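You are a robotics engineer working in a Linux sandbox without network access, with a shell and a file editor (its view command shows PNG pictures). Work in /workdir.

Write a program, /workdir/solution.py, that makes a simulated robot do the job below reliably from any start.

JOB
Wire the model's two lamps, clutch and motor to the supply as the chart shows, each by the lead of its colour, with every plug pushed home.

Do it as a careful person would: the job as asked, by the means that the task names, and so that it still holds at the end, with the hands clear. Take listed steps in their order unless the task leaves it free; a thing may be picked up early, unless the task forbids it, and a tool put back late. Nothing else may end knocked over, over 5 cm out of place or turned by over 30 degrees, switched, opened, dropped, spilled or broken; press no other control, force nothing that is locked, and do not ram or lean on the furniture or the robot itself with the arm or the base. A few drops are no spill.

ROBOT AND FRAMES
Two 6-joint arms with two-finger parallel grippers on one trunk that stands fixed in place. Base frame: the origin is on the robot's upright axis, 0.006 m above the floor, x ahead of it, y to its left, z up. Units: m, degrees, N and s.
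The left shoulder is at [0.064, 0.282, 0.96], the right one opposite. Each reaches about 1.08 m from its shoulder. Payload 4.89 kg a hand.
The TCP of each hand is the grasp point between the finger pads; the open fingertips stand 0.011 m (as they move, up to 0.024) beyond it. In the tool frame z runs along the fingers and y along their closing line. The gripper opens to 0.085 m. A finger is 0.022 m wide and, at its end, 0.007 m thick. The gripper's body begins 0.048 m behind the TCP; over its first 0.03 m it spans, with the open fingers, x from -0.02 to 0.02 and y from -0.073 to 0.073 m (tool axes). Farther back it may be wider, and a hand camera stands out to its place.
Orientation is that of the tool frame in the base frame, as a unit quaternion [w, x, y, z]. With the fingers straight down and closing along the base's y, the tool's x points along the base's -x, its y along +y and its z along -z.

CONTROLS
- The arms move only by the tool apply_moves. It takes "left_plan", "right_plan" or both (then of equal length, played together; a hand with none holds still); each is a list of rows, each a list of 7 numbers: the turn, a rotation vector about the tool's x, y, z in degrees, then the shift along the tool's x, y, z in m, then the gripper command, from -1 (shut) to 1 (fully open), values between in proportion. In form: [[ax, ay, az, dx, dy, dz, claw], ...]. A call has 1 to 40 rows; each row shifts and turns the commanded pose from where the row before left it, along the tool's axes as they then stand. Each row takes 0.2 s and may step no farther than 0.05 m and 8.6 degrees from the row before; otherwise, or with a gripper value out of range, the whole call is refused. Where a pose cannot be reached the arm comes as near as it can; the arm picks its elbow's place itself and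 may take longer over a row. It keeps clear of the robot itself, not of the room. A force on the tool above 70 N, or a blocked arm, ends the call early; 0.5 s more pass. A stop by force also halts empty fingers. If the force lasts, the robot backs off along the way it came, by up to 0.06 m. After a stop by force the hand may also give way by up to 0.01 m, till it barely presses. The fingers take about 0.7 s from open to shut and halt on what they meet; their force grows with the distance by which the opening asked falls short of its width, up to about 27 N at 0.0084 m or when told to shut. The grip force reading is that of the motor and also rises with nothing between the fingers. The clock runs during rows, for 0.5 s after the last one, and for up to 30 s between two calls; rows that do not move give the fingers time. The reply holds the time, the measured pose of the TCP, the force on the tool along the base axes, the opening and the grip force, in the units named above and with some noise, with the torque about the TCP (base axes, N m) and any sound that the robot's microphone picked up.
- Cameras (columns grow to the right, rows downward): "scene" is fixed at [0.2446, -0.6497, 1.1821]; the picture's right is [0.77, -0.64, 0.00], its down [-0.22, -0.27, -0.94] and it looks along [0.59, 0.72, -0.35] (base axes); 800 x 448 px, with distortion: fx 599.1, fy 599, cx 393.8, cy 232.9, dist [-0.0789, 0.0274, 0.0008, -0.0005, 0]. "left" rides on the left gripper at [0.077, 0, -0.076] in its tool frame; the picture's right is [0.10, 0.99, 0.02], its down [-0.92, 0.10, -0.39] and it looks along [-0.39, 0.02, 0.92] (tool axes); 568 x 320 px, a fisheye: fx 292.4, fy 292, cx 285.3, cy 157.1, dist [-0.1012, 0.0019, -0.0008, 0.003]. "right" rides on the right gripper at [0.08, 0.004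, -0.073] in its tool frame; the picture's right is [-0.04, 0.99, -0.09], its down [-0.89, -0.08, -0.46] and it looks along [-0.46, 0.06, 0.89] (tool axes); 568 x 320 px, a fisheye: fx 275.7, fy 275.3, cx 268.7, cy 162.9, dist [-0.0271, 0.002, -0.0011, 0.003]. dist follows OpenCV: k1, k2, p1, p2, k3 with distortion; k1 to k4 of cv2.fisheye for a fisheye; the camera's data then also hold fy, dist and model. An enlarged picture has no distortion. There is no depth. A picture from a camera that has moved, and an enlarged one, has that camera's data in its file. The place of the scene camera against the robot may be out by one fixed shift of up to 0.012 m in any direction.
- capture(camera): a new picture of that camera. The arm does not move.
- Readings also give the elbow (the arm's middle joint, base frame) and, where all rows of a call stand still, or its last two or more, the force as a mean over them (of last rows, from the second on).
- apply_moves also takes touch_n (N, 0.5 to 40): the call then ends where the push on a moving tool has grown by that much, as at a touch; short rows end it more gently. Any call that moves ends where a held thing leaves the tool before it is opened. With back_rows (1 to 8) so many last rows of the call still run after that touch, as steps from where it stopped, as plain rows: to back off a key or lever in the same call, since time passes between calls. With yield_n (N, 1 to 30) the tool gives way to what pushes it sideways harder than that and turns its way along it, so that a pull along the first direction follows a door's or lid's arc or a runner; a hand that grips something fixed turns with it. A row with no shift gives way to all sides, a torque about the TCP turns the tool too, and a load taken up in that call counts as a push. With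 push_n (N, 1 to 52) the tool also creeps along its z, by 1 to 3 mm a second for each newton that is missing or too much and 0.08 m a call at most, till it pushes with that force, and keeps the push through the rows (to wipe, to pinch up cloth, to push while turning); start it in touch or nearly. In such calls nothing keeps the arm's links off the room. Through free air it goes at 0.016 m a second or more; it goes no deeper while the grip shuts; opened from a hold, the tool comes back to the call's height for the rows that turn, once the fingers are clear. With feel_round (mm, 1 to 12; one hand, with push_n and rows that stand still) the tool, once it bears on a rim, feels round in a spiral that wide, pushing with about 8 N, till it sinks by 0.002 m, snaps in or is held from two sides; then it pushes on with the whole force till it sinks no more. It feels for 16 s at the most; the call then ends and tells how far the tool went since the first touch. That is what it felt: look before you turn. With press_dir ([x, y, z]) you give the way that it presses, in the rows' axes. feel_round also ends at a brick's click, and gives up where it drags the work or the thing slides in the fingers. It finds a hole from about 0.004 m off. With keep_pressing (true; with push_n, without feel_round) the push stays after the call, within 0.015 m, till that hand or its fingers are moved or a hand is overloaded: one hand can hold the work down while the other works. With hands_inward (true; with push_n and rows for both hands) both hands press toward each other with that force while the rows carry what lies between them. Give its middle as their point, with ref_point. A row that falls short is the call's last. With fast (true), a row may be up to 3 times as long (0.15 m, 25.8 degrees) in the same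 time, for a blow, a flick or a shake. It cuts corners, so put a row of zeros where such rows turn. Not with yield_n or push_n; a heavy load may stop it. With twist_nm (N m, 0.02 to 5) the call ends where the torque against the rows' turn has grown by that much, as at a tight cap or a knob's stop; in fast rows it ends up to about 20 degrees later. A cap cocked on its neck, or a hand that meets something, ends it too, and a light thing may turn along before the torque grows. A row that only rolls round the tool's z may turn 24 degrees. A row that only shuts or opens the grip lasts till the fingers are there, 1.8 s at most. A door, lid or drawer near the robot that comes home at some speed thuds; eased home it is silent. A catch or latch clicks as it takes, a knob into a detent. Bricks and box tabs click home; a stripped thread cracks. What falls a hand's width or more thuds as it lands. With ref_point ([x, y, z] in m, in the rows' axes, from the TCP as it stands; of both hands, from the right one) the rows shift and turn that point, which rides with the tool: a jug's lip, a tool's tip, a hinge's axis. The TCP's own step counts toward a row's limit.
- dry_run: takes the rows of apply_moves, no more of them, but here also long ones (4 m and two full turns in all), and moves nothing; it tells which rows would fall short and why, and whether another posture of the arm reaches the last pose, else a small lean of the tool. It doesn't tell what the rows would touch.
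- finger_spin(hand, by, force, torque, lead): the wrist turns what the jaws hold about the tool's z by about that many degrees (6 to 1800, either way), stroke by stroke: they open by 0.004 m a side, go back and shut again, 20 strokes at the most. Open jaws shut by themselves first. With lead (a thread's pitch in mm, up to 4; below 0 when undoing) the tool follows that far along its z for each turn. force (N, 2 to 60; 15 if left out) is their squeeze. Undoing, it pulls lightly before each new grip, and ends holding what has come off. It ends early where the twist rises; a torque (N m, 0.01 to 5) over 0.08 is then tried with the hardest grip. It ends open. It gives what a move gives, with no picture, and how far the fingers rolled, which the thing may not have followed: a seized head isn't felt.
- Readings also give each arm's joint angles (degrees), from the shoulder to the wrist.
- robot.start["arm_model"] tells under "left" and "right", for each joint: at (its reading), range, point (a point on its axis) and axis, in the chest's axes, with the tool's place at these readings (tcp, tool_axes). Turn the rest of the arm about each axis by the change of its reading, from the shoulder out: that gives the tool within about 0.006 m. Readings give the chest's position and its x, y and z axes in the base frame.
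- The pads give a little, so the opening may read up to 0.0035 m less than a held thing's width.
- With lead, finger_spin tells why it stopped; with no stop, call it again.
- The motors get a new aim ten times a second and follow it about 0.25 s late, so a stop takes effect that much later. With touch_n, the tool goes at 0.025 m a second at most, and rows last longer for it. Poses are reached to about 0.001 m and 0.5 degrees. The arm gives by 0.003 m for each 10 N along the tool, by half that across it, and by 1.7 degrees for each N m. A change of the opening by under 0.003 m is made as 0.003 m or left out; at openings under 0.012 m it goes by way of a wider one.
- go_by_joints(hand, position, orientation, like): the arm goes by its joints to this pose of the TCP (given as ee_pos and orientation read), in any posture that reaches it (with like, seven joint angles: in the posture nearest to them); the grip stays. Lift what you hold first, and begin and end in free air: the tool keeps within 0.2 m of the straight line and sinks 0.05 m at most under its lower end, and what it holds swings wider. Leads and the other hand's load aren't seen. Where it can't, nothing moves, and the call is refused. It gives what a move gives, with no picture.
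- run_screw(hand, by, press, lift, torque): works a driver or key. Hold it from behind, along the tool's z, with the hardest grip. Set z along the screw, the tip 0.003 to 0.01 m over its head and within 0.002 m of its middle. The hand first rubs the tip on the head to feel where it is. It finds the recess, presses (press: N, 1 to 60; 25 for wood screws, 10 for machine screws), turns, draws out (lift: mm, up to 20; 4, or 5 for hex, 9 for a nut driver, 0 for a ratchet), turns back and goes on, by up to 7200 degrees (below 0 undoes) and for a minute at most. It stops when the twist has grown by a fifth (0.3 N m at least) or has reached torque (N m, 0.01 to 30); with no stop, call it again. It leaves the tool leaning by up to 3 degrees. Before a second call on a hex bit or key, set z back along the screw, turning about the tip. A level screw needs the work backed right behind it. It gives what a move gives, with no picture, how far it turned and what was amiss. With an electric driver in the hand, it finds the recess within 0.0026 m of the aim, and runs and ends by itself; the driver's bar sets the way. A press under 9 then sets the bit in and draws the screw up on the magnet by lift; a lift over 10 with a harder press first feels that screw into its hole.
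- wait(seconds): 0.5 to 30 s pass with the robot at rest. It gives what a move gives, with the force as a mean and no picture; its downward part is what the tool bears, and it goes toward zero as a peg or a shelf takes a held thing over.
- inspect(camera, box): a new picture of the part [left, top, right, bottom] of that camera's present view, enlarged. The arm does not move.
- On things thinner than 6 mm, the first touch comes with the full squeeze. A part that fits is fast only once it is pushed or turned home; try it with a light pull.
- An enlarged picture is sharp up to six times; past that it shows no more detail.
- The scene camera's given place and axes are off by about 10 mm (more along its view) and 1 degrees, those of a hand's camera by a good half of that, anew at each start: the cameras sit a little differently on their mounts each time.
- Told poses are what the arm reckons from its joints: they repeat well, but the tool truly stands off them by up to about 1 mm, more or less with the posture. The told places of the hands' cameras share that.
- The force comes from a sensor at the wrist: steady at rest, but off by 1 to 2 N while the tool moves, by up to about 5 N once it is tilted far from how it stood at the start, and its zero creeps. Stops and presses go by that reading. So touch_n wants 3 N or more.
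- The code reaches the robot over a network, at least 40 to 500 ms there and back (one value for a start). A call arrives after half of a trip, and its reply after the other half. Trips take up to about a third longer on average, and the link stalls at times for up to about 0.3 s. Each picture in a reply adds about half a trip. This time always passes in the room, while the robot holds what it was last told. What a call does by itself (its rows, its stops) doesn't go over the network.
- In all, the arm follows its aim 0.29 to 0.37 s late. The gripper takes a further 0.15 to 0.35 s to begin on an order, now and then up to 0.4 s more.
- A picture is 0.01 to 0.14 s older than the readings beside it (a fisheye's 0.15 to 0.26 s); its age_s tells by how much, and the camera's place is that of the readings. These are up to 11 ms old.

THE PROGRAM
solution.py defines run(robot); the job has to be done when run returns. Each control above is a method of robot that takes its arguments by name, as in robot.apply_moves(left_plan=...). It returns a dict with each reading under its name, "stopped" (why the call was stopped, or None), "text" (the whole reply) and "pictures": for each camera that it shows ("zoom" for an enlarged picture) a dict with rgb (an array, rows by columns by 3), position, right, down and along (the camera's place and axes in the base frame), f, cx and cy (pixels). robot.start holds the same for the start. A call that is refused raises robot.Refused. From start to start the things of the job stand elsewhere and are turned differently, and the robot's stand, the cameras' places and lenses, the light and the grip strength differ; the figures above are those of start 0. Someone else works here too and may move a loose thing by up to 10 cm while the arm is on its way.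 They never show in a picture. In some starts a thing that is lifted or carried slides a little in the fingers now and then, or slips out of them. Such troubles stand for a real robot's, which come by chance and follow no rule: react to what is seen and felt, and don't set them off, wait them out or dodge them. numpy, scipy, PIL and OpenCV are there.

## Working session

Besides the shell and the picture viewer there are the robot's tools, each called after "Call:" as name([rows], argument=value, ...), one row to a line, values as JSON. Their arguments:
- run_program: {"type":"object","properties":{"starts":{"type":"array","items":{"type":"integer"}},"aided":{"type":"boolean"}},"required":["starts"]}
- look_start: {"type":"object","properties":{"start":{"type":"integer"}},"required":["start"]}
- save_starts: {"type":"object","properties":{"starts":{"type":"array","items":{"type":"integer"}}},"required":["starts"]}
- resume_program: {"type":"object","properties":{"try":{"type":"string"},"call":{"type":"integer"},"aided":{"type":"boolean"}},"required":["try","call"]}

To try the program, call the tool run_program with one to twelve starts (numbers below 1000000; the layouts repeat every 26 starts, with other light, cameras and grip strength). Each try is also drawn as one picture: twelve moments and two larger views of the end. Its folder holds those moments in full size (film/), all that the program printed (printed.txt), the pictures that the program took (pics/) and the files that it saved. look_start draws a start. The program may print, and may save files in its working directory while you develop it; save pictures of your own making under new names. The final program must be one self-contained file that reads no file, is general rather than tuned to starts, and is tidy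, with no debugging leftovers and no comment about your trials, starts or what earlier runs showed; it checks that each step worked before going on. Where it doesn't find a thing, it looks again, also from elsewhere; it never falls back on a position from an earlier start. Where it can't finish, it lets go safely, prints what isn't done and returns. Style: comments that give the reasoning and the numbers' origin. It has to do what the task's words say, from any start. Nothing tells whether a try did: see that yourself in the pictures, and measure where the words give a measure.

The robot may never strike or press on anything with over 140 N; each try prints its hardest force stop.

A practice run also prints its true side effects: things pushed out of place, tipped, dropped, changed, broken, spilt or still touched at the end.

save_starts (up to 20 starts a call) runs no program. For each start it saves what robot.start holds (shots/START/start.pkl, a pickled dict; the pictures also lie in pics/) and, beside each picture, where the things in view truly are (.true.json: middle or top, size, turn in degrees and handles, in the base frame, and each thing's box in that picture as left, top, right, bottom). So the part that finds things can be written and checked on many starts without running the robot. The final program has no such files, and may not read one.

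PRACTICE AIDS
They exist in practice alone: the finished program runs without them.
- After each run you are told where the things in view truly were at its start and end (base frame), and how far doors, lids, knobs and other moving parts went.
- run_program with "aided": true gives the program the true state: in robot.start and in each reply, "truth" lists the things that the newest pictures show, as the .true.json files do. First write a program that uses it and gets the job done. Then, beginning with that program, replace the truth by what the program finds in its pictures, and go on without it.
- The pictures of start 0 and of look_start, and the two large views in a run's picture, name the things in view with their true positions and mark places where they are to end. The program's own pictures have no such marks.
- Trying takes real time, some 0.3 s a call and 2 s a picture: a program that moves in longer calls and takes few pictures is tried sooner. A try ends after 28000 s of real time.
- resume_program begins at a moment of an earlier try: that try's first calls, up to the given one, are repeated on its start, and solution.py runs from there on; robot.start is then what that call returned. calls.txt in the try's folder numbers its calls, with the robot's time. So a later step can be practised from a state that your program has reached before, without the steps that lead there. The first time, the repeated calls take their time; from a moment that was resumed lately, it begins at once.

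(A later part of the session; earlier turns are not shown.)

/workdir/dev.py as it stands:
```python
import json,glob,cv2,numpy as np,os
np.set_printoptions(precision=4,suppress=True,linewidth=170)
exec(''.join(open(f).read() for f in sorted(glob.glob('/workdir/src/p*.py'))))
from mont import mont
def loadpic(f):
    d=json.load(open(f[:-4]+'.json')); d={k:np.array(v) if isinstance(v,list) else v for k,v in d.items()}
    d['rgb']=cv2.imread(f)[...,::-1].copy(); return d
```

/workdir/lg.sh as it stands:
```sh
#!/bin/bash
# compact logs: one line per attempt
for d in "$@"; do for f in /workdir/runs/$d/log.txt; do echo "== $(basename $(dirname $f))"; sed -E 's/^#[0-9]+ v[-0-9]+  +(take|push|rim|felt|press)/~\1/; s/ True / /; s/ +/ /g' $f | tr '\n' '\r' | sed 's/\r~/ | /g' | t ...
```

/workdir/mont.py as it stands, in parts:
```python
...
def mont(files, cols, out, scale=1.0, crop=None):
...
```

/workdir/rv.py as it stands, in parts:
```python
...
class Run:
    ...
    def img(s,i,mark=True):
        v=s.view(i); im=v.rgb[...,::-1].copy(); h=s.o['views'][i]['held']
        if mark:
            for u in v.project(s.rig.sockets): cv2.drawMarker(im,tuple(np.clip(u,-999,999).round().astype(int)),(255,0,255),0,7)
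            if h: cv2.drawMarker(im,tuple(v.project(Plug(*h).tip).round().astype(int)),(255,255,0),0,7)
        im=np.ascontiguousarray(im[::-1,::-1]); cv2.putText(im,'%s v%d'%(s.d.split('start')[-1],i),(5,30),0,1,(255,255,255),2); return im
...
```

```bash
cd /workdir && ./lg.sh '015_*'
```

```text
== 015_start1
#28 v-1 cal 12 0.07 s 0.999
#42 v2 green (-107,-398,8,55d) (-12,-460,8,32d) | take r -398.0 c0.0/0.6 t20 l0 w15 -> 7 | push 2/10 True
#62 v6 green (-45,-425,8,-41d) | take r -424.0 c0.0/0.7 t20 l0 w15 -> 5 | push 1/16 True
#88 v13 yellow (161,291,8,-5d) (127,236,8,5d)
#90 v14 near 1.00 [-1.3 0. 1. ] p7 | take l 291.0 c0.2/3.9 t14 l0 w15 -> [-75. 560.]
#101 v15 yellow (-73,567,8,78d) (45,441,8,-12d) | take l 566.0 c0.0/0.8 t20 l0 w15 -> 1
#109 v17 held 1.00 [ 0.2 -0.2 1.3] dp7.3 | rim 1.6 | felt [17.8 0.3 0. ] | push 1/16 True
#122 v19 yellow (-73,250,8,58d) | take l 250.0 c0.0/0.8 t20 l0 w15 -> 4 | rim 1.3 | felt [17.6 0.2 0.1] | push 2/17 True
#144 v23 red (142,485,8,-29d) (143,422,8,-19d) | take l 422.0 c0.0/1.0 t20 l0 w15 -> 0 | push 2/16 True
#163 v27 red (-29,429,8,27d) | take l 429.0 c0.0/0.8 t20 l0 w15 -> 3 | rim 1.3 | felt [19.6 0.1 -0.2] | push 12/1 4/18 3/24 3/32 2/37 -2/34 True
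#189 v31 blue (74,-315,8,10d) (78,-385,8,-17d) | take r -315.0 c0.9/2.3 t14 l12 w15 -> 6 | rim 2.2 | felt [23. 1.1 -0.5] | push 2/10 True
#209 v35 blue (-67,-332,8,-56d) | take r -332.0 c0.0/0.7 t20 l0 w15 -> 2 | push 2/15 True | press 3 3.1 | push 13/0 8/10 7/18 4/19 4/26 4/38 4/45 4/53 4/60 False
#257 v42 HOME 8 
== 015_start2
#28 v-1 cal 12 0.24 s 0.960
#41 v2 yellow (-53,160,8,29d) (-68,258,8,35d) | take l 161.0 c0.0/1.1 t20 l0 w15 -> 4
#49 v4 held 0.97 [ 0. 1.4 -1. ] dp-2.4 | rim 2.2 | felt [19.8 0.3 -0.6] | push 3/11 True
#62 v6 yellow (-85,213,8,60d) | take l 213.0 c0.0/0.7 t20 l0 w15 -> 1 | rim -0.3 | felt [17.9 0.1 0.4] | push 3/12 True
#82 v10 blue (-72,-243,8,50d) (-4,-285,8,-7d) | take l -282.0 c1.5/2.5 t20 l12 w15 -> 2 | rim 2.5 | felt [16.6 0.9 -0.9] | push 1/16 True
#104 v14 blue (-86,-107,8,-83d) | take l -105.0 c0.0/0.8 t20 l0 w15 -> 6 | rim 1.7 | felt [17.5 -0. -0.6] | push 2/19 True
#125 v18 green (-47,-395,8,16d) (-25,-445,8,18d) | take r -395.0 c0.0/0.9 t20 l0 w15 -> 7 | push 0/23 True
#145 v22 green (-55,-407,8,-41d) | take r -408.0 c0.0/0.9 t20 l0 w15 -> 5 | push 2/15 True
#165 v26 red (99,419,8,-49d) (137,492,8,-63d) | take l 423.0 c0.0/0.8 t20 l0 w15 -> 0 | push 3/15 True
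#184 v30 red (-63,419,8,28d) | take l 420.0 c0.0/0.7 t20 l0 w15 -> 3 | push 3/17 True
#210 v36 HOME 8 
== 015_start5
#28 v-1 cal 12 0.09 s 0.975
#47 v5 yellow (68,280,8,-8d) (30,373,8,3d)
#49 v6 near 1.00 [-0.7 -0.4 1.2] p-7 | take l 373.0 c0.1/3.7 t20 l0 w15 -> [-75. 560.]
#60 v7 yellow (40,350,8,-49d) (-68,565,8,24d)
#62 v8 near 1.00 [ 0.8 -2. 0.4] p-6 | take l 563.0 c0.0/0.8 t20 l0 w15 -> 1 | rim 4.9 | felt [20.1 -0.4 0.1] | push -1/17 True
#82 v11 yellow (14,366,8,42d) | take l 365.0 c0.0/0.8 t20 l0 w15 -> 4 | rim 1.3 | felt [20. -0.4 0.6] | push 3/12 True
#108 v18 red (-101,248,8,80d) (-122,243,8,103d) | take l 248.0 c0.6/4.0 t20 l0 w5 -> [-75. 560.]
#121 v20 red (-72,215,8,-67d) (-74,564,8,0d) | take l 563.0 c0.0/0.8 t20 l0 w15 -> 0
#129 v22 held 1.00 [-0.3 0.1 -0.7] dp-3.0 | rim 2.1 | felt [22.3 -0.4 -0.1] | push 1/16 True
#141 v24 red (-95,172,8,-62d)
#143 v25 near 1.00 [0.5 0.7 0.8] p-4 | take l 171.0 c0.0/0.8 t20 l0 w15 -> 3 | push 1/16 True
#162 v28 green (154,-411,8,-26d) (159,-347,8,-32d) | take r -411.0 c0.0/0.9 t20 l0 w15 -> 7 | push 1/19 True
#183 v32 green (107,-352,8,-34d) | take r -352.0 c0.2/1.1 t14 l0 w15 -> 5 | push 2/15 True
#209 v39 blue (114,-191,8,33d) (185,-221,8,32d) | take r -222.0 c0.3/3.9 t14 l0 w15 -> [ -75. -520.]
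#222 v41 blue (-18,-429,8,-26d) (-66,-520,8,-23d) | take r -520.0 c0.0/0.7 t20 l0 w15 -> 6 | push 2/17 True
#242 v45 blue (-128,-263,8,-117d) | take r -263.0 c0.0/0.7 t20 l0 w15 -> 2 | push 2/15 True
#270 v51 HOME 8 
== 015_start7
#28 v-1 cal 12 0.08 s 0.985
#42 v2 blue (-68,-167,8,-44d) (-115,-302,8,-40d) | take r -168.0 c0.0/0.8 t20 l0 w15 -> 6 | push 1/16 True
#62 v6 blue (-115,-303,8,-34d) | take r -303.0 c0.0/0.7 t20 l0 w15 -> 2 | push 1/16 True
#83 v10 yellow (-6,309,8,-75d) (59,364,8,-39d) | take l 311.0 c0.0/1.3 t20 l0 w15 -> 1 | push 3/17 True
#104 v14 yellow (-27,331,8,35d) | take l 330.0 c0.0/0.8 t20 l0 w15 -> 4 | rim 0.9 | felt [18.1 0.2 -0.3] | push 3/12 True
#125 v18 red (75,411,8,-7d) (80,459,8,-7d) | take l 411.0 c0.0/0.9 t20 l0 w15 -> 0 | rim 1.3 | felt [17.4 -0.3 -0.1] | push 2/21 True
#146 v22 red (-5,410,8,28d) | take l 409.0 c0.0/0.8 t20 l0 w15 -> 3 | push 3/17 True
#168 v26 green (153,-357,8,14d) (125,-286,8,33d) | take r -285.0 c0.9/1.8 t14 l12 w15 -> 7 | rim 1.8 | felt [18.5 0.9 -0.5] | push 1/16 True
#190 v30 green (2,-374,8,-17d) | take r -374.0 c0.0/0.8 t20 l0 w15 -> 5 | push 1/23 True
#220 v36 HOME 8 
```

```bash
cd /workdir && for d in runs/015_*; do echo $d $(grep stands $d/quiet.txt | awk '{print $2":"$4":"$5":"$6}'); done; python3 - <<'EOF'
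from rv import *
r=Run('015_start1')
f=cv2.imread(sorted(glob.glob(r.d+'/film/*'))[-1])
mont([r.img(i) for i in (39,40,42)],3,'tmp/m1.png',0.75)
EOF
```

```text
runs/015_start1 v39:0:1.00:-0.2 v39:1:1.00:0.7 v40:2:1.00:0.8 v40:3:1.00:3.1 v40:4:0.93:-0.6 v40:5:1.00:-0.3 v41:2:1.00:0.8 v41:3:1.00:0.6 v41:4:0.93:-0.6 v41:5:1.00:-0.2 v42:6:1.00:0.2 v42:7:1.00:-0.1
runs/015_start2 v34:0:1.00:-0.0 v34:1:1.00:-0.0 v35:2:1.00:0.9 v35:3:1.00:-0.2 v35:4:1.00:-0.1 v35:5:1.00:-0.5 v36:6:1.00:-1.0 v36:7:1.00:-1.0
runs/015_start5 v49:0:1.00:-0.2 v49:1:1.00:0.2 v50:2:1.00:-0.4 v50:3:1.00:-0.5 v50:4:1.00:0.7 v50:5:1.00:-0.0 v51:6:1.00:-0.5 v51:7:0.95:-0.0
runs/015_start7 v34:0:1.00:-0.5 v34:1:1.00:0.8 v35:2:1.00:-0.5 v35:3:1.00:0.7 v35:4:1.00:-0.6 v35:5:1.00:-0.5 v36:6:0.98:0.0 v36:7:1.00:-0.1
```

View /workdir/tmp/m1.png

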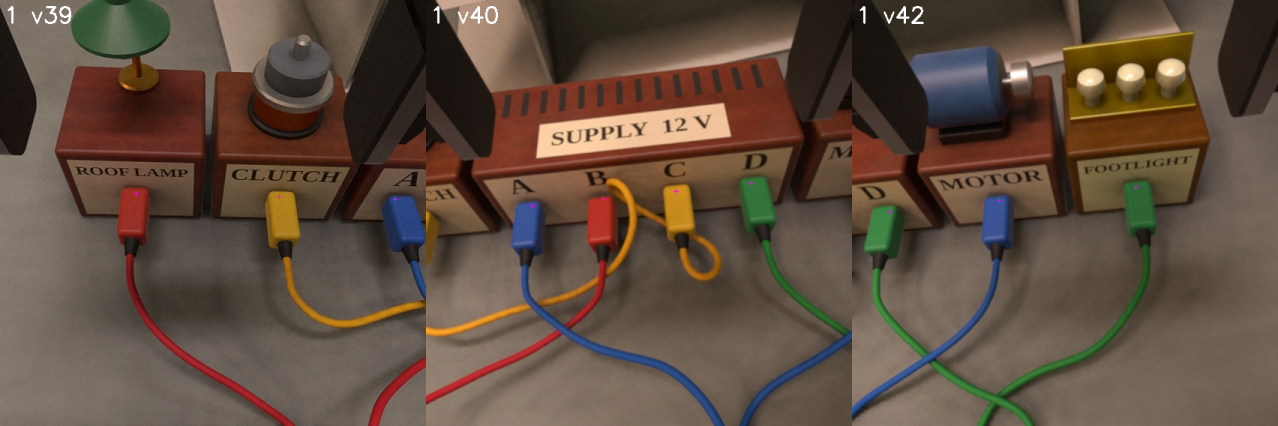

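```bash
cd /workdir && wc -l src/*.py && cat src/p1_base.py && cat build.sh tail2.py lg.sh
```

```text
  269 src/p1_base.py
  146 src/p2_rig.py
   65 src/p3_chart.py
  225 src/p4_plug.py
  131 src/p5_room.py
  200 src/p6_plan.py
  426 src/p7_job.py
 1462 total
"""Wire the model's lamps, clutch and motor to the supply as the chart shows.

The hand cameras find the row of sockets, calibrate themselves on it and read the
chart. Each plug is then taken from above, measured in the fingers, lined up with its
socket and pushed until it snaps home. At the end every socket is looked at again.

Lengths are in metres, angles in degrees and forces in newtons.
"""
import contextlib
import functools
import itertools
from collections import namedtuple

import cv2
import numpy as np
from scipy import ndimage
from scipy.optimize import least_squares
from scipy.spatial.transform import Rotation

UP = np.array([0.0, 0.0, 1.0])


class Failed(Exception):
    """A step did not work; the caller may try again or give up."""


# ---------------------------------------------------------------- geometry

def unit(v):
    v = np.asarray(v, float)
    return v / np.linalg.norm(v, axis=-1, keepdims=True)


def wrap(angle):
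    return (angle + 180.0) % 360.0 - 180.0


def heading(v):
    return float(np.degrees(np.arctan2(v[1], v[0])))


def frame(yaw, pitch=0.0, roll=0.0):
    """Columns ahead, left and up of a thing that heads to yaw, its nose raised by pitch."""
    return Rotation.from_euler("ZXY", [yaw, roll, -pitch], degrees=True).as_matrix()


def ahead(yaw):
    return frame(yaw)[:, 0]


class Pose(namedtuple("Pose", "p yaw tilt lean", defaults=(0.0,))):
    """A pose of the tool. With all angles zero the fingers point down and the camera
    is on the robot's side; tilt swings the fingertips ahead and lean to the left."""

    @property
    def axes(self):
        return frame(self.yaw, self.tilt, self.lean) @ np.diag([-1.0, 1.0, -1.0])

    def moved(self, shift):
        return self._replace(p=self.p + shift)

    def backed(self, distance):
        return self.moved(-distance * self.axes[:, 2])

    def at_height(self, z):
        return self.moved(UP * (z - self.p[2]))

    def toward(self, other, share):
        return Pose(*(a + (b - a) * share for a, b in zip(self, other)))


class Box(namedtuple("Box", "middle axes half")):
    def distance(self, points):
        """How far points lie outside the box; negative inside."""
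        out = np.abs((points - self.middle) @ self.axes) - self.half
        return np.linalg.norm(np.maximum(out, 0), axis=-1) + np.minimum(out.max(-1), 0)

    def corners(self):
        signs = np.array(list(itertools.product((-1, 1), repeat=3)))
        return self.middle + (signs * self.half) @ self.axes.T

    def hides(self, eye, points):
        """Whether the box cuts the lines of sight from eye to points."""
        start, run = (eye - self.middle) @ self.axes, (points - eye) @ self.axes + 1e-12
        low, high = (-self.half - start) / run, (self.half - start) / run
        enter, leave = np.minimum(low, high).max(-1), np.maximum(low, high).min(-1)
        return (enter < leave) & (enter < 1) & (leave > 0)


class View:
    """An enlarged (pinhole) picture, placed by the told camera pose and a correction
    of the camera's mount (rotation vector and shift, in the camera's own axes)."""

    def __init__(self, picture, correction=np.zeros(6)):
        self.picture = picture
        self.rgb = picture["rgb"]
        self.f = picture["f"]
        self.centre = np.array([picture["cx"], picture["cy"]])
        told = np.column_stack([picture[k] for k in ("right", "down", "along")])
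        self.axes = told @ Rotation.from_rotvec(correction[:3]).as_matrix()
        self.eye = np.asarray(picture["position"]) + told @ correction[3:]

    def project(self, points):
        local = (np.asarray(points) - self.eye) @ self.axes
        return local[..., :2] / np.maximum(local[..., 2:], 1e-3) * self.f + self.centre

    def shows(self, points, margin=0):
        uv = self.project(points)
        size = np.array(self.rgb.shape[1::-1])
        return np.all((uv >= margin) & (uv <= size - 1 - margin), axis=-1)

    def rays(self, uv):
        xy = (np.asarray(uv, float) - self.centre) / self.f
        return unit(np.concatenate([xy, np.ones_like(xy[..., :1])], -1) @ self.axes.T)

    def on_plane(self, uv, point, normal=UP):
        rays = self.rays(uv)
        with np.errstate(divide="ignore", invalid="ignore"):
            return self.eye + rays * ((point - self.eye) @ normal / (rays @ normal))[..., None]

    def sample(self, image, points):
        """The values of a one-channel image of this view at points in space."""
        return lookup(image, self.project(points))


def lookup(image, uv):
    return ndimage.map_coordinates(image, [uv[..., 1], uv[..., 0]], np.float32, order=1)


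def disc(radius):
    size = 2 * int(round(radius)) + 1
    return cv2.getStructuringElement(cv2.MORPH_ELLIPSE, (size, size))


# ---------------------------------------------------------------- one arm

FULL_OPENING = 0.085


def fingertip(opening):
    """How far the fingertips stand beyond the TCP. They swing on a 57 mm link, from the
    given 11 mm when open to 24 mm when nearly shut."""
    return np.sqrt(0.057 ** 2 - (opening / 2 - 0.006) ** 2) - 0.033


class Arm:
    def __init__(self, robot, name):
        self.robot, self.name = robot, name
        self.side = 1 if name == "left" else -1
        self.correction = np.zeros(6)
        self.opening = FULL_OPENING
        self.grey = self.holding = self.unloaded = None
        self.heard = ""
        self._measure_links(robot.start)
        self._take(robot.start)
        self.lens = robot.start["pictures"][name]
        camera = View(self.lens)
        self.mount_axes = self.axes.T @ camera.axes
        self.mount_place = self.axes.T @ (camera.eye - self.p)

    def _measure_links(self, start):
        model = start["arm_model"][self.name]
        base, shoulder, _, elbow, wrist1, wrist2, _ = np.array(model["point"])
        across, outward, along = (np.array(model["axis"][i]) for i in (1, 5, 6))
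        to_tcp = np.array(model["tcp"]) - wrist2
        self.base = base + start["chest position"]
        self.span = sum(np.linalg.norm(np.cross(b - a, across))
                        for a, b in ((shoulder, elbow), (elbow, wrist1)))
        self.wrist_aside = (wrist2 - base) @ across
        self.wrist_length, self.tool_length = abs(to_tcp @ outward), abs(to_tcp @ along)

    def _take(self, reply):
        w, x, y, z = reply[self.name + "_orientation"]
        self.axes = Rotation.from_quat([x, y, z, w]).as_matrix()
        self.p = np.array(reply[self.name + "_ee_pos"])
        self.force = np.array(reply[self.name + "_contact_force"])
        self.width = reply[self.name + "_width"]

    @property
    def pose(self):
        level = Rotation.from_matrix(self.axes @ np.diag([-1.0, 1.0, -1.0]))
        yaw, roll, pitch = level.as_euler("ZXY", degrees=True)
        return self.unwound(Pose(self.p.copy(), yaw, -pitch, roll))

    def unwound(self, pose):
        """The pose with its yaw counted within half a turn of the arm's own heading,
        so that the way to it does not cross the last joint's stop."""
        own = heading(pose.p - self.base)
        return pose._replace(yaw=own + wrap(pose.yaw - own))

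    def reaches(self, pose, spare=0.008):
        """Whether the elbow stays bent (8 mm short of the full span is 16 degrees) and
        the last joint 10 degrees short of its stop."""
        along = pose.axes[:, 2]
        wrist = pose.p - self.tool_length * along - self.base
        swing = heading(wrist) - np.degrees(np.arcsin(
            np.clip(self.wrist_aside / np.hypot(*wrist[:2]), -1, 1)))
        across = ahead(swing + 90)
        forearm_end = wrist - self.wrist_length * unit(np.cross(along, across))
        stretch = np.linalg.norm(np.cross(forearm_end, across))
        return 0.25 < stretch < self.span - spare and abs(wrap(pose.yaw - swing)) < 165

    def within_reach(self, pose):
        """The pose, drawn level toward the shoulder as far as it takes to reach it."""
        nearer = -ahead(heading(pose.p - self.base))
        poses = (pose.moved(nearer * distance) for distance in np.arange(0, 0.3, 0.01))
        return next(filter(self.reaches, poses), pose)

    def play(self, rows, **options):
        """Run rows of (turn, shift) with the present grip."""
        claw = float(np.clip(2 * self.opening / FULL_OPENING - 1, -1, 1))
        self.heard = ""
        for first in range(0, len(rows), 40):
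            plan = [[float(x) for x in row] + [claw] for row in rows[first:first + 40]]
            reply = self.robot.apply_moves(**{self.name + "_plan": plan}, **options)
            self._take(reply)
            self.heard += "".join(s for s in reply["text"].splitlines() if "heard" in s)
            if reply["stopped"]:
                return reply["stopped"]
        return None

    def go(self, *poses, step=0.04, **options):
        """Move through the poses in straight lines; returns why it stopped early, if so."""
        rows, here = [], self.pose
        for goal in map(self.unwound, poses):
            turn = np.abs(np.subtract(goal[1:], here[1:])).sum()
            count = int(max(np.linalg.norm(goal.p - here.p) / step, turn / 8)) + 1
            way = [here.toward(goal, i / count) for i in range(count + 1)]
            for a, b in zip(way, way[1:]):
                spin = Rotation.from_matrix(a.axes.T @ b.axes).as_rotvec(degrees=True)
                rows.append([*spin, *(b.p - a.p) @ a.axes])
            here = goal
        # The arm lags 0.37 s and a picture 0.26 s: one still row more than the call's
        # own 0.5 s lets the next picture show the arm at rest.
        return self.play(rows + [np.zeros(6)], **options)

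    def travel(self, *poses, step=0.04):
        """A move through free air, which has to arrive."""
        stopped = self.go(*poses, step=step)
        if np.linalg.norm(self.p - poses[-1].p) > 0.008:
            raise Failed(f"the {self.name} hand did not arrive: {stopped}")

    def grip(self, opening):
        self.opening = opening
        self.play([np.zeros(6)] * 2)

    def viewpoint(self, target, distance, yaw, dip):
        """The pose from which the camera looks at target, dip degrees downward."""
        sight = self.mount_axes[:, 2]
        pose = Pose(np.zeros(3), yaw, 90 - dip - np.degrees(np.arctan2(-sight[0], sight[2])))
        return pose.moved(target - pose.axes @ (distance * sight + self.mount_place))

    def look(self, target, radius):
        """An enlarged picture of the ball of that radius about target."""
        lens = self.lens
        local = ((target - self.p) @ self.axes - self.mount_place) @ self.mount_axes
        off_axis = np.arctan2(np.hypot(*local[:2]), local[2])
        bent = off_axis * (1 + sum(k * off_axis ** (2 * i + 2) for i, k in enumerate(lens["dist"])))
        size = np.array(lens["rgb"].shape[1::-1])
        middle = [lens["cx"], lens["cy"]] + lens["f"] * bent * unit(local[:2] + 1e-9)
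        middle = np.clip(middle, 30, size - 30)
        # The enlargement is always square, so a flat box may ask for more rows than
        # the plain picture has.
        half = np.array([lens["f"] * np.arctan2(radius, np.linalg.norm(local)), 20])
        box = np.r_[np.maximum(middle - half, 0), np.minimum(middle + half, size)]
        reply = self.robot.inspect(camera=self.name, box=[int(round(b)) for b in box])
        return View(reply["pictures"]["zoom"], self.correction)


#!/bin/bash
# usage: build.sh [tail files]
cd /workdir; cat src/p*.py "$@" > solution.py; python3 -m py_compile solution.py


# ---- development only
import pickle, traceback
np.set_printoptions(precision=1, suppress=True)
DEV = {"views": [], "calls": 0}
def mm(v): return (np.asarray(v) * 1e3).round(1)
def where(rig, plug):
    i, l, u = rig.local(plug.middle) * 1e3
    return "(%.0f,%.0f,%.0f,%.0fd)" % (i, l, u, wrap(plug.yaw - rig.yaw))
def log(*a, truth=None, quiet=False):
    job = DEV.get("job")
    if truth and DEV.get("truth"):
        T = DEV["truth"]; T = T["things"] if isinstance(T, dict) and "things" in T else T
        if isinstance(T, dict): T = [t for v in T.values() for t in (v["things"] if isinstance(v, dict) else v)]
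        a += ("| T", *[where(job.rig, Plug(np.array(t["centre"]) - 0.0146 * ahead(t["yaw"] + 90), frame(t["yaw"] + 90), 1)) for t in T if "plug" in t["name"] and truth in t["name"] and abs(t["centre"][2] - job.rig.middle[2]) > 0.003])
    with open("quiet.txt" if quiet else "log.txt", "a") as f: print("#%d v%d" % (DEV["calls"], len(DEV["views"]) - 1), *a, file=f)
class Spy:
    def __init__(s, r): s.r = r; s.start = r.start; s.Refused = r.Refused
    def __getattr__(s, n):
        def call(**k):
            rep = getattr(s.r, n)(**k); DEV["calls"] += 1
            if rep.get("truth"): DEV["truth"] = rep["truth"]
            if "time_s" in rep: DEV["t"] = rep["time_s"]
            with open("replies.txt", "a") as f: print("#%d" % DEV["calls"], n, {a: b for a, b in k.items() if "plan" not in a}, rep["stopped"], "\n" + rep["text"], file=f)
            if "thud" in rep["text"] or "pop" in rep["text"]: log(" SOUND", [l for l in rep["text"].splitlines() if "heard" in l])
            return rep
        return call
_init, _see, _run = Job.__init__, Job.see, run
def init(self, robot): _init(self, robot); DEV["job"] = self
def see(self, arm, target, radius):
    c = _see(self, arm, target, radius)
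    DEV["views"].append(dict(picture={k: v for k, v in c.view.picture.items() if k != "rgb"}, call=DEV["calls"], correction=arm.correction, grey=arm.grey, pose=tuple(arm.pose), arm=arm.name, held=arm.holding and tuple(self.held(arm)), truth=DEV.get("truth"), home=set(self.room.plugged)))
    return c
Job.__init__, Job.see = init, see
def run(robot):
    try: _run(Spy(robot))
    except Exception: log(traceback.format_exc()); print("CRASH")
    job = DEV["job"]
    pickle.dump(dict(views=DEV["views"], sockets=job.rig.sockets, boxes=[tuple(b) for b in job.room.boxes]), open("out.pkl", "wb"))
    print("home", len(job.room.plugged - job.doubtful), "t", DEV.get("t"))
#!/bin/bash
# compact logs: one line per attempt
for d in "$@"; do for f in /workdir/runs/$d/log.txt; do echo "== $(basename $(dirname $f))"; sed -E 's/^#[0-9]+ v[-0-9]+  +(take|push|rim|felt|press)/~\1/; s/ True / /; s/ +/ /g' $f | tr '\n' '\r' | sed 's/\r~/ | /g' | tr '\r' '\n'; done; done
```

```bash
cd /workdir && cat src/p7_job.py
```

```text
# ---------------------------------------------------------------- the job

# Calibration views as (place along the row, distance, yaw against the row, dip). They
# differ in all of these, or the mount's shift could not be told from the sockets' places.
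CALIBRATION_VIEWS = ((0, 0.45, 0, 35), (0.13, 0.25, 30, 48), (0.13, 0.24, -30, 22),
                     (0, 0.25, -35, 50), (-0.11, 0.3, -25, 30), (0, 0.22, 25, 25))
# Views of the bench, for either side, as (inward, outward, distance, yaw, radius).
BENCH_VIEWS = ((0, 0.4, 0.4, 0, 0.32), (-0.06, 0.22, 0.33, 0, 0.24), (0.1, 0.3, 0.3, -40, 0.2),
               (-0.08, 0.04, 0.3, 0, 0.2), (0.24, 0.45, 0.4, 0, 0.28), (0.05, 0.65, 0.4, 10, 0.3))
CARRY_HEIGHT = 0.06
# The arm gives by 3 mm for each 10 N.
GIVE = 0.0003


class Job:
    def __init__(self, robot):
        self.arms = [Arm(robot, "left"), Arm(robot, "right")]
        self.rig = self.room = None
        self.leads = []
        self.doubtful = set()

    # ---- moving and looking

    def park(self, arm):
        """Draw the hand back beside the trunk, out of the other arm's way."""
        rest = Pose(np.array([0.42, 0.52 * arm.side, USUAL_BENCH + 0.3]), 0, 20)
        if np.linalg.norm(arm.p - rest.p) > 0.02:
            self.follow_route(arm, rest)

    def follow_route(self, arm, goal):
        way = self.room.route(arm, goal) if self.room else [goal]
        if way is None:
            raise Failed(f"the {arm.name} hand has no free way")
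        arm.travel(*way)

    def move(self, arm, goal):
        for other in self.arms:
            if other is not arm:
                self.park(other)
        self.follow_route(arm, goal)

    def see(self, arm, target, radius):
        return Colours(arm.look(target, radius), arm.grey)

    # ---- the model and the chart

    def find_rig(self):
        for x, y, distance in ((0.85, 0.15, 0.5), (0.85, 0.35, 0.5), (0.8, 0, 0.4),
                               (0.95, 0.2, 0.45), (0.75, 0.25, 0.4)):
            for arm in self.arms:
                target = np.array([x, y * arm.side, USUAL_BENCH + SOCKET_HEIGHT])
                self.move(arm, arm.viewpoint(target, distance, 0, 35))
                row = find_socket_row(arm.look(target, 0.75 * distance))
                if row is not None:
                    self.rig = Rig(row)
                    return
        raise Failed("the sockets were not found")

    def calibrate(self):
        sightings = []
        for camera, arm in enumerate(self.arms):
            for place, distance, yaw, dip in CALIBRATION_VIEWS:
                rig = self.rig
                target = rig.point(0, place * arm.side, SOCKET_HEIGHT)
                poses = (arm.viewpoint(target, distance + back, rig.yaw + yaw * arm.side, dip)
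                         for back in (0, 0.05, 0.1))
                pose = next(filter(arm.reaches, poses), None)
                if pose is None:
                    continue
                self.move(arm, pose)
                view = arm.look(target, 0.62 * distance)
                if arm.grey is None:
                    arm.grey = bench_grey(view, rig)
                found = [spot_socket(view, socket, rig.inward, 0.016) for socket in rig.sockets]
                indices = [i for i in range(8) if found[i] is not None]
                if len(indices) < 3:
                    continue
                sightings.append((camera, view.picture, indices, np.array([found[i] for i in indices])))
                corrections, sockets, miss = adjust(sightings, rig.sockets)
                self.rig = Rig(sockets)
                for each, correction in zip(self.arms, corrections):
                    each.correction = correction
        self.room = Room(self.rig)
        log("cal", len(sightings), "%.2f" % (miss * 1e3), "s %.3f" % self.rig.scale)

    def study_chart(self):
        """Read the chart until two views, from different sides, agree."""
        rig, readings = self.rig, []
        for distance, yaw in ((0.6, 10), (0.52, 20), (0.66, 5)):
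            for arm in self.arms[::-1]:
                target = rig.point(0.28, 0.04 * arm.side, 0.27)
                self.move(arm, arm.within_reach(arm.viewpoint(target, distance, rig.yaw - yaw * arm.side, 10)))
                view = arm.look(target - 0.04 * UP, 0.36)
                reading = read_chart(view, rig)
                if reading is None:
                    continue
                for other, other_view, (wiring, ends) in readings:
                    if other is not arm and wiring == reading[0]:
                        self.leads = [Lead(*entry, self.room) for entry in wiring.items()]
                        self.room.fixed.append(chart_box((view, other_view), (reading[1], ends), rig))
                        return
                readings.append((arm, view, reading))
        raise Failed("the chart could not be read")

    # ---- finding a lead

    def look_down(self, target, distance, yaw, radius, dips=(68, 58, 48, 38)):
        """A view of target by the nearer arm, as steep as it reaches; None if none can."""
        for arm in sorted(self.arms, key=lambda arm: np.linalg.norm(arm.base - target)):
            for dip in dips:
                pose = arm.viewpoint(target, distance, self.rig.yaw + yaw, dip)
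                if arm.reaches(pose) and self.room.clearance(pose, FULL_OPENING) > 0.02:
                    self.move(arm, pose)
                    if arm.opening < FULL_OPENING:
                        arm.grip(FULL_OPENING)
                    return self.see(arm, target, radius)
        return None

    def survey(self, place, side):
        """Look at a part of the bench; gives the view and each colour's loose plugs."""
        inward, outward, distance, yaw, radius = place
        colours = self.look_down(self.rig.point(inward, outward * side, 0), distance, yaw * side, radius)
        plugs = {}
        for lead in self.leads:
            if colours and lead.open:
                plugs[lead.colour] = find_plugs(self.room, colours, lead.colour)[:len(lead.open)]
                lead.last_seen = [plug.middle for plug in plugs[lead.colour]] or lead.last_seen
        return colours, plugs

    def search(self, lead):
        """Look for the lead, first where it should be, until its loose plugs are found
        and there is a good plan, or more views are unlikely to help."""
        expected = np.mean(lead.last_seen, axis=0)
        places = sorted(itertools.product(BENCH_VIEWS, (1, -1)), key=lambda view: np.linalg.norm(
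            self.rig.point(view[0][0], view[0][1] * view[1], 0) - expected) / view[0][4] ** 2)
        planner = Planner(self.room, self.arms, lead)
        for number, place in enumerate(places, 1):
            planner.add_view(*self.survey(*place))
            if len(planner.sightings) == len(lead.open) or number >= 3:
                plan = planner.best(thorough=number >= 4)
                if plan and (plan.cost < GOOD_PLAN or number >= 4):
                    return planner, plan
        raise Failed("no part of it is found that can be taken")

    # ---- one plug

    def held(self, arm):
        """Where the plug in the fingers is now."""
        plug, pose = arm.holding
        return plug.carried(pose, arm.pose)

    def take_note(self, arm, plug):
        """Keep the plug as held: the pads centre it and turn it square to them."""
        across = arm.axes[:, 1]
        up = unit(np.cross(plug.axes[:, 0], across))
        arm.holding = Plug(plug.middle - across * (across @ (plug.middle - arm.p)),
                           np.column_stack([np.cross(across, up), across, up]), plug.scale), arm.pose

    def measure(self, arm, colour):
        """See how the plug sits in the fingers, where it may slide and pitch."""
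        before = self.held(arm)
        colours = self.see(arm, before.along(0.005), 0.04)
        fit = functools.partial(fit_plug, colours, colour, screens=pads(arm.pose, BODY_WIDTH * before.scale))
        plug, share = fit(before, (0.001, 0.0005, 0.001, 0.3, 3, 0.3))
        if share < 0.75:
            plug, share = max((fit(before._replace(middle=before.middle - sunk * UP),
                                   (0.002, 0.0005, 0.004, 0.3, 12, 0.3), 0.005)
                               for sunk in (0, 0.005, 0.01, -0.005)), key=lambda result: result[1])
        log("  held", "%.2f" % share, mm((plug.middle - before.middle) @ before.axes), "dp%.1f" % (plug.pitch - before.pitch), quiet=share > 0.75 and np.linalg.norm(plug.tip - before.tip) < 0.003)
        if share < 0.4:
            raise Failed("the plug is not seen in the fingers")
        self.take_note(arm, plug)

    def look_closely(self, arm, colour, sighting, grasp):
        """See the plug again from just above the grasp; it may have been moved."""
        arm.opening = grasp.opening
        self.move(arm, grasp.pose.backed(0.06))
        colours = self.see(arm, sighting.plug.middle, 0.06)
        if sighting.holds is CABLE_HOLDS:
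            bits = find_cable(self.room, colours, colour)
            plug = min(bits, key=lambda bit: np.linalg.norm(bit.middle - sighting.plug.middle), default=None)
        else:
            plug, share = fit_plug(colours, colour, sighting.plug, (0.005, 0.005, 0.0005, 5, 3, 8),
                                   0.005, pads(arm.pose, arm.opening))
            log(" near", "%.2f" % share, mm((plug.middle - sighting.plug.middle) @ plug.axes), "p%.0f" % plug.pitch, quiet=share > 0.8 and abs(plug.pitch) < 4)
            plug = plug if share > 0.55 else None
        if plug is None:
            raise Failed("it is not where it was seen")
        return sighting._replace(plug=plug, colours=colours)

    def pick(self, arm, plug, grasp):
        arm.opening = grasp.opening
        self.move(arm, grasp.pose.backed(0.03))
        arm.grip(grasp.opening)
        arm.go(grasp.pose, touch_n=4)
        if np.linalg.norm(arm.p - grasp.pose.p) > 0.004:
            raise Failed("something lies under the fingers")
        arm.grip(0)
        if abs(arm.width - grasp.width) > (0.002 if grasp.firm else 0.0045) or arm.width < 0.001:
            raise Failed(f"the fingers do not hold the plug {arm.width}")
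        self.take_note(arm, plug)

    def placing(self, arm, middle, yaw):
        """The hand's pose that has the held plug level, at middle and heading to yaw."""
        plug = self.held(arm)
        goal = Pose(middle, yaw, np.degrees(np.arcsin(arm.axes[:, 2] @ plug.axes[:, 0])))
        return arm.unwound(goal.moved(middle - plug.carried(arm.pose, goal).middle))

    def carry(self, arm, track):
        """Lift the held plug and take it along the track, turning it to face the panel
        as early as there is room. A lead that snags stops the move."""
        lifted = arm.pose.backed(CARRY_HEIGHT - 0.01)
        start = self.held(arm).carried(arm.pose, lifted).middle
        points = np.array(track) + CARRY_HEIGHT * UP
        for turn in (*range(len(points) - 2, len(points) + 1), 0):
            way = [lifted, *(lifted.moved(point - start) for point in points[:turn]),
                   *(self.placing(arm, point, self.rig.yaw) for point in points[min(turn, len(points) - 1):])]
            way = [arm.unwound(arm.within_reach(pose)) for pose in way]
            if self.room.passable(arm, [arm.pose, *way]):
                stopped = arm.go(*way, touch_n=7)
                if stopped:
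                    raise Failed(f"the plug did not come along: {stopped}")
                return
        raise Failed("there is no free way for the plug")

    def short_of_home(self, arm, socket):
        return (self.rig.seated(socket).middle - self.held(arm).middle) @ self.rig.inward

    def insert(self, arm, colour, socket):
        """Line the pin up before the socket and slide it half way in."""
        rig = self.rig
        pin = PIN_LENGTH * rig.scale

        def aim(short):
            return self.placing(arm, rig.seated(socket, short).middle, rig.yaw)

        for _ in range(4):
            self.measure(arm, colour)
            if not (arm.reaches(aim(0), 0.003) and aim(0).tilt < 42
                    and self.room.clearance(aim(0.008), arm.width) > 0.001):
                raise Failed("the plug sits badly in the fingers")
            miss = (self.held(arm).tip - rig.seated(socket, pin + 0.008).tip) @ rig.axes
            if np.linalg.norm(miss) < 0.002:
                break
            # Down comes last, so as to pass over the other leads.
            if arm.go(aim(pin + 0.012).moved(miss[2] * UP), aim(pin + 0.008), touch_n=7):
                raise Failed("something is in the way before the socket")
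        arm.go(aim(pin + 0.004), touch_n=7)
        arm.unloaded = arm.force
        arm.go(aim(pin / 2), touch_n=6)
        for spiral in (4, 8):
            if self.short_of_home(arm, socket) < pin - 0.005:
                return
            log(" rim", mm((self.held(arm).tip - rig.sockets[socket]) @ rig.inward))
            arm.play([np.zeros(6)] * 2, feel_round=spiral, push_n=10, press_dir=(rig.inward @ arm.axes).tolist())
            log(" felt", mm((self.held(arm).tip - rig.sockets[socket]) @ rig.axes))
        if self.short_of_home(arm, socket) > pin - 0.005:
            raise Failed("the pin does not find the socket")

    def push(self, arm, free, travel):
        """Push toward the panel until the plug snaps, the force passes 55 N (a push fit
        takes up to 45) or the hand has gone by travel. Past the free stretch it goes by
        10 N at a time, and it gives way to the side."""
        inward, start, trace = self.rig.inward, arm.p, []
        for _ in range(12):
            load, gone = arm.force - arm.unloaded, (arm.p - start) @ inward
            force = -load @ inward
            trace.append("%.0f/%.0f" % ((travel - gone) * 1e3, force))
            if "snap" in arm.heard or force > 55 or gone > travel:
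                break
            step = max(free - gone, 0) * (force < 8) + 10 * GIVE
            arm.go(arm.pose.moved(step * inward + (load + force * inward) * GIVE / 3), touch_n=40)
        snapped = "snap" in arm.heard
        log(" push", *(trace if len(trace) > 5 or not snapped else trace[-1:]), snapped)
        # The arm is sprung by the push, and would jump at the panel when the fingers open.
        for _ in range(3):
            force = (arm.unloaded - arm.force) @ inward
            if force > 5:
                arm.go(arm.pose.moved(-0.8 * GIVE * (force - 1) * inward))
        return snapped

    def plug_in(self, arm, colour, socket):
        self.insert(arm, colour, socket)
        short = self.short_of_home(arm, socket)
        # Going on past home means that the plug slides in the fingers instead.
        snapped = self.push(arm, short, short + 0.002)
        self.let_go(arm)
        self.room.plugged.add(socket)
        if not snapped:
            self.doubtful.add(socket)
            self.check([socket])

    def press_home(self, socket, short):
        """Push a plug that stands in its socket by the back of its body, which takes any
        force: the fingers close round the boot to 10.5 mm, 5 less than the body's width.
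        Their slight tilt keeps the gripper's body off the lamp."""
        rig = self.rig
        behind = rig.seated(socket, short).along(-BODY_LENGTH / 2) - 0.015 * rig.inward
        arms = sorted(self.arms, key=lambda arm: np.linalg.norm(arm.base - behind))
        for tilt, arm in itertools.product((8, 20), arms):
            pose = finger_pose(behind, rig.yaw, tilt, 0, BOOT_WIDTH, rig.bench)
            if arm.reaches(pose.moved((short + 0.015) * rig.inward), 0.003):
                arm.opening = 0.022
                self.move(arm, pose.backed(0.04))
                if arm.go(pose, touch_n=7):
                    raise Failed("there is no room behind the plug")
                arm.grip(0.0105)
                arm.unloaded = arm.force
                snapped = self.push(arm, short + 0.002, short + 0.01)
                arm.go(arm.pose.moved(-0.003 * rig.inward))
                self.let_go(arm)
                return snapped
        return False

    def check(self, sockets):
        """Look at these plugged sockets: press home what stands out or has not snapped,
        and count a socket as open again if its plug is gone."""
        rig = self.rig
        colour = {socket: lead.colour for lead in self.leads for socket in lead.sockets}
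        target = np.mean([rig.seated(socket).middle for socket in sockets], axis=0)
        pressed = set()
        for _ in range(3):
            colours = self.look_down(target, 0.24, 0, 0.12, (58, 48, 38))
            if colours is None:
                raise Failed("the sockets cannot be looked at")
            loose = []
            for socket in self.room.plugged.intersection(sockets):
                short = standing_out(rig, colours, colour[socket], socket)
                if short is None:
                    log(" gone", socket)
                    self.room.plugged.remove(socket)
                    self.doubtful.discard(socket)
                elif short > 0.002 or (socket in self.doubtful and socket not in pressed):
                    loose.append((socket, max(short, 0)))
                else:
                    self.doubtful.discard(socket)
            if not loose:
                return
            for socket, short in loose:
                log(" press", socket, mm(short))
                pressed.add(socket)
                self.doubtful.add(socket)
                if self.press_home(socket, short):
                    self.doubtful.remove(socket)

    def lay_down(self, arm):
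        plug = self.held(arm)
        rest = self.placing(arm, np.r_[plug.middle[:2], self.rig.bench + BODY_WIDTH / 2], plug.yaw)
        arm.go(rest._replace(tilt=np.clip(rest.tilt, -15, 33)), touch_n=4)
        self.let_go(arm)

    def let_go(self, arm):
        arm.holding = None
        arm.grip(max(arm.opening, arm.width + 0.01))
        arm.go(arm.within_reach(arm.pose.backed(0.06)), step=0.015)

    # ---- all leads

    def advance(self, lead):
        """Move one plug of the lead: home if that is a good plan, else to a better place."""
        planner, plan = self.search(lead)
        log(lead.colour, *[where(self.rig, s.plug) for s in planner.sightings], truth=len(planner.sightings) != len(lead.open) and lead.colour)
        arm = plan.arm
        try:
            plan = planner.revised(plan, self.look_closely(arm, lead.colour, plan.sighting, plan.grasp))
            log(" take", arm.name[0], mm(self.rig.local(plan.sighting.plug.middle)[1]).round(), "c%.1f/%.1f t%d l%d w%.0f ->" % (plan.grasp.cost, plan.cost, plan.grasp.tilt, plan.grasp.pose.lean, plan.grasp.width * 1e3), plan.socket if plan.socket is not None else mm(self.rig.local(plan.track[-1])[:2]))
            self.pick(arm, plan.sighting.plug, plan.grasp)
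            self.carry(arm, plan.track)
            lead.last_seen = [towed(point, plan.track[-1], LEASH) for point in lead.last_seen]
            if plan.socket is None:
                lead.last_seen.append(plan.track[-1])
                self.lay_down(arm)
            else:
                self.plug_in(arm, lead.colour, plan.socket)
        except Failed as why:
            log(" !", why)
            lead.failed.append(plan.grasp.pose.p)
            self.withdraw(planner)

    def withdraw(self, planner=None):
        """Lay down what a hand still holds, in a free place if one is known, and lift
        the hands off the bench."""
        rig = self.rig
        for arm in self.arms:
            if arm.holding and arm.width > 0.002:
                inward, left, _ = rig.local(self.held(arm).tip)
                if abs(left) < 0.24 and -0.015 < inward < 0.04:
                    arm.go(arm.pose.moved(-(inward + 0.02) * rig.inward), step=0.01)
                refuge = planner and planner.refuge(arm, self.held(arm).middle)
                if refuge:
                    with contextlib.suppress(Failed):
                        self.carry(arm, refuge)
                    planner.lead.last_seen = [self.held(arm).middle]
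                self.lay_down(arm)
            elif arm.holding or arm.p[2] < rig.bench + 0.07:
                self.let_go(arm)

    def wire(self):
        for side in (-1, 1):
            self.survey(BENCH_VIEWS[0], side)
        for _ in range(3):
            while waiting := [lead for lead in self.leads if lead.open and lead.moves < MOST_MOVES]:
                lead = min(waiting, key=Lead.turn)
                lead.moves += 1
                try:
                    self.advance(lead)
                except Failed as why:
                    log(" !!", why, truth=lead.colour)
                    lead.moves += 3
            plugged = set(self.room.plugged)
            for group in (LOADS[:2], TERMINALS, LOADS[2:]):
                if plugged.intersection(group):
                    self.check(group)
            if plugged == self.room.plugged:
                return


def run(robot):
    job = Job(robot)
    job.find_rig()
    job.calibrate()
    job.study_chart()
    job.wire()
    for arm in job.arms:
        job.park(arm)
    log("HOME", len(job.room.plugged), job.doubtful or "")
```

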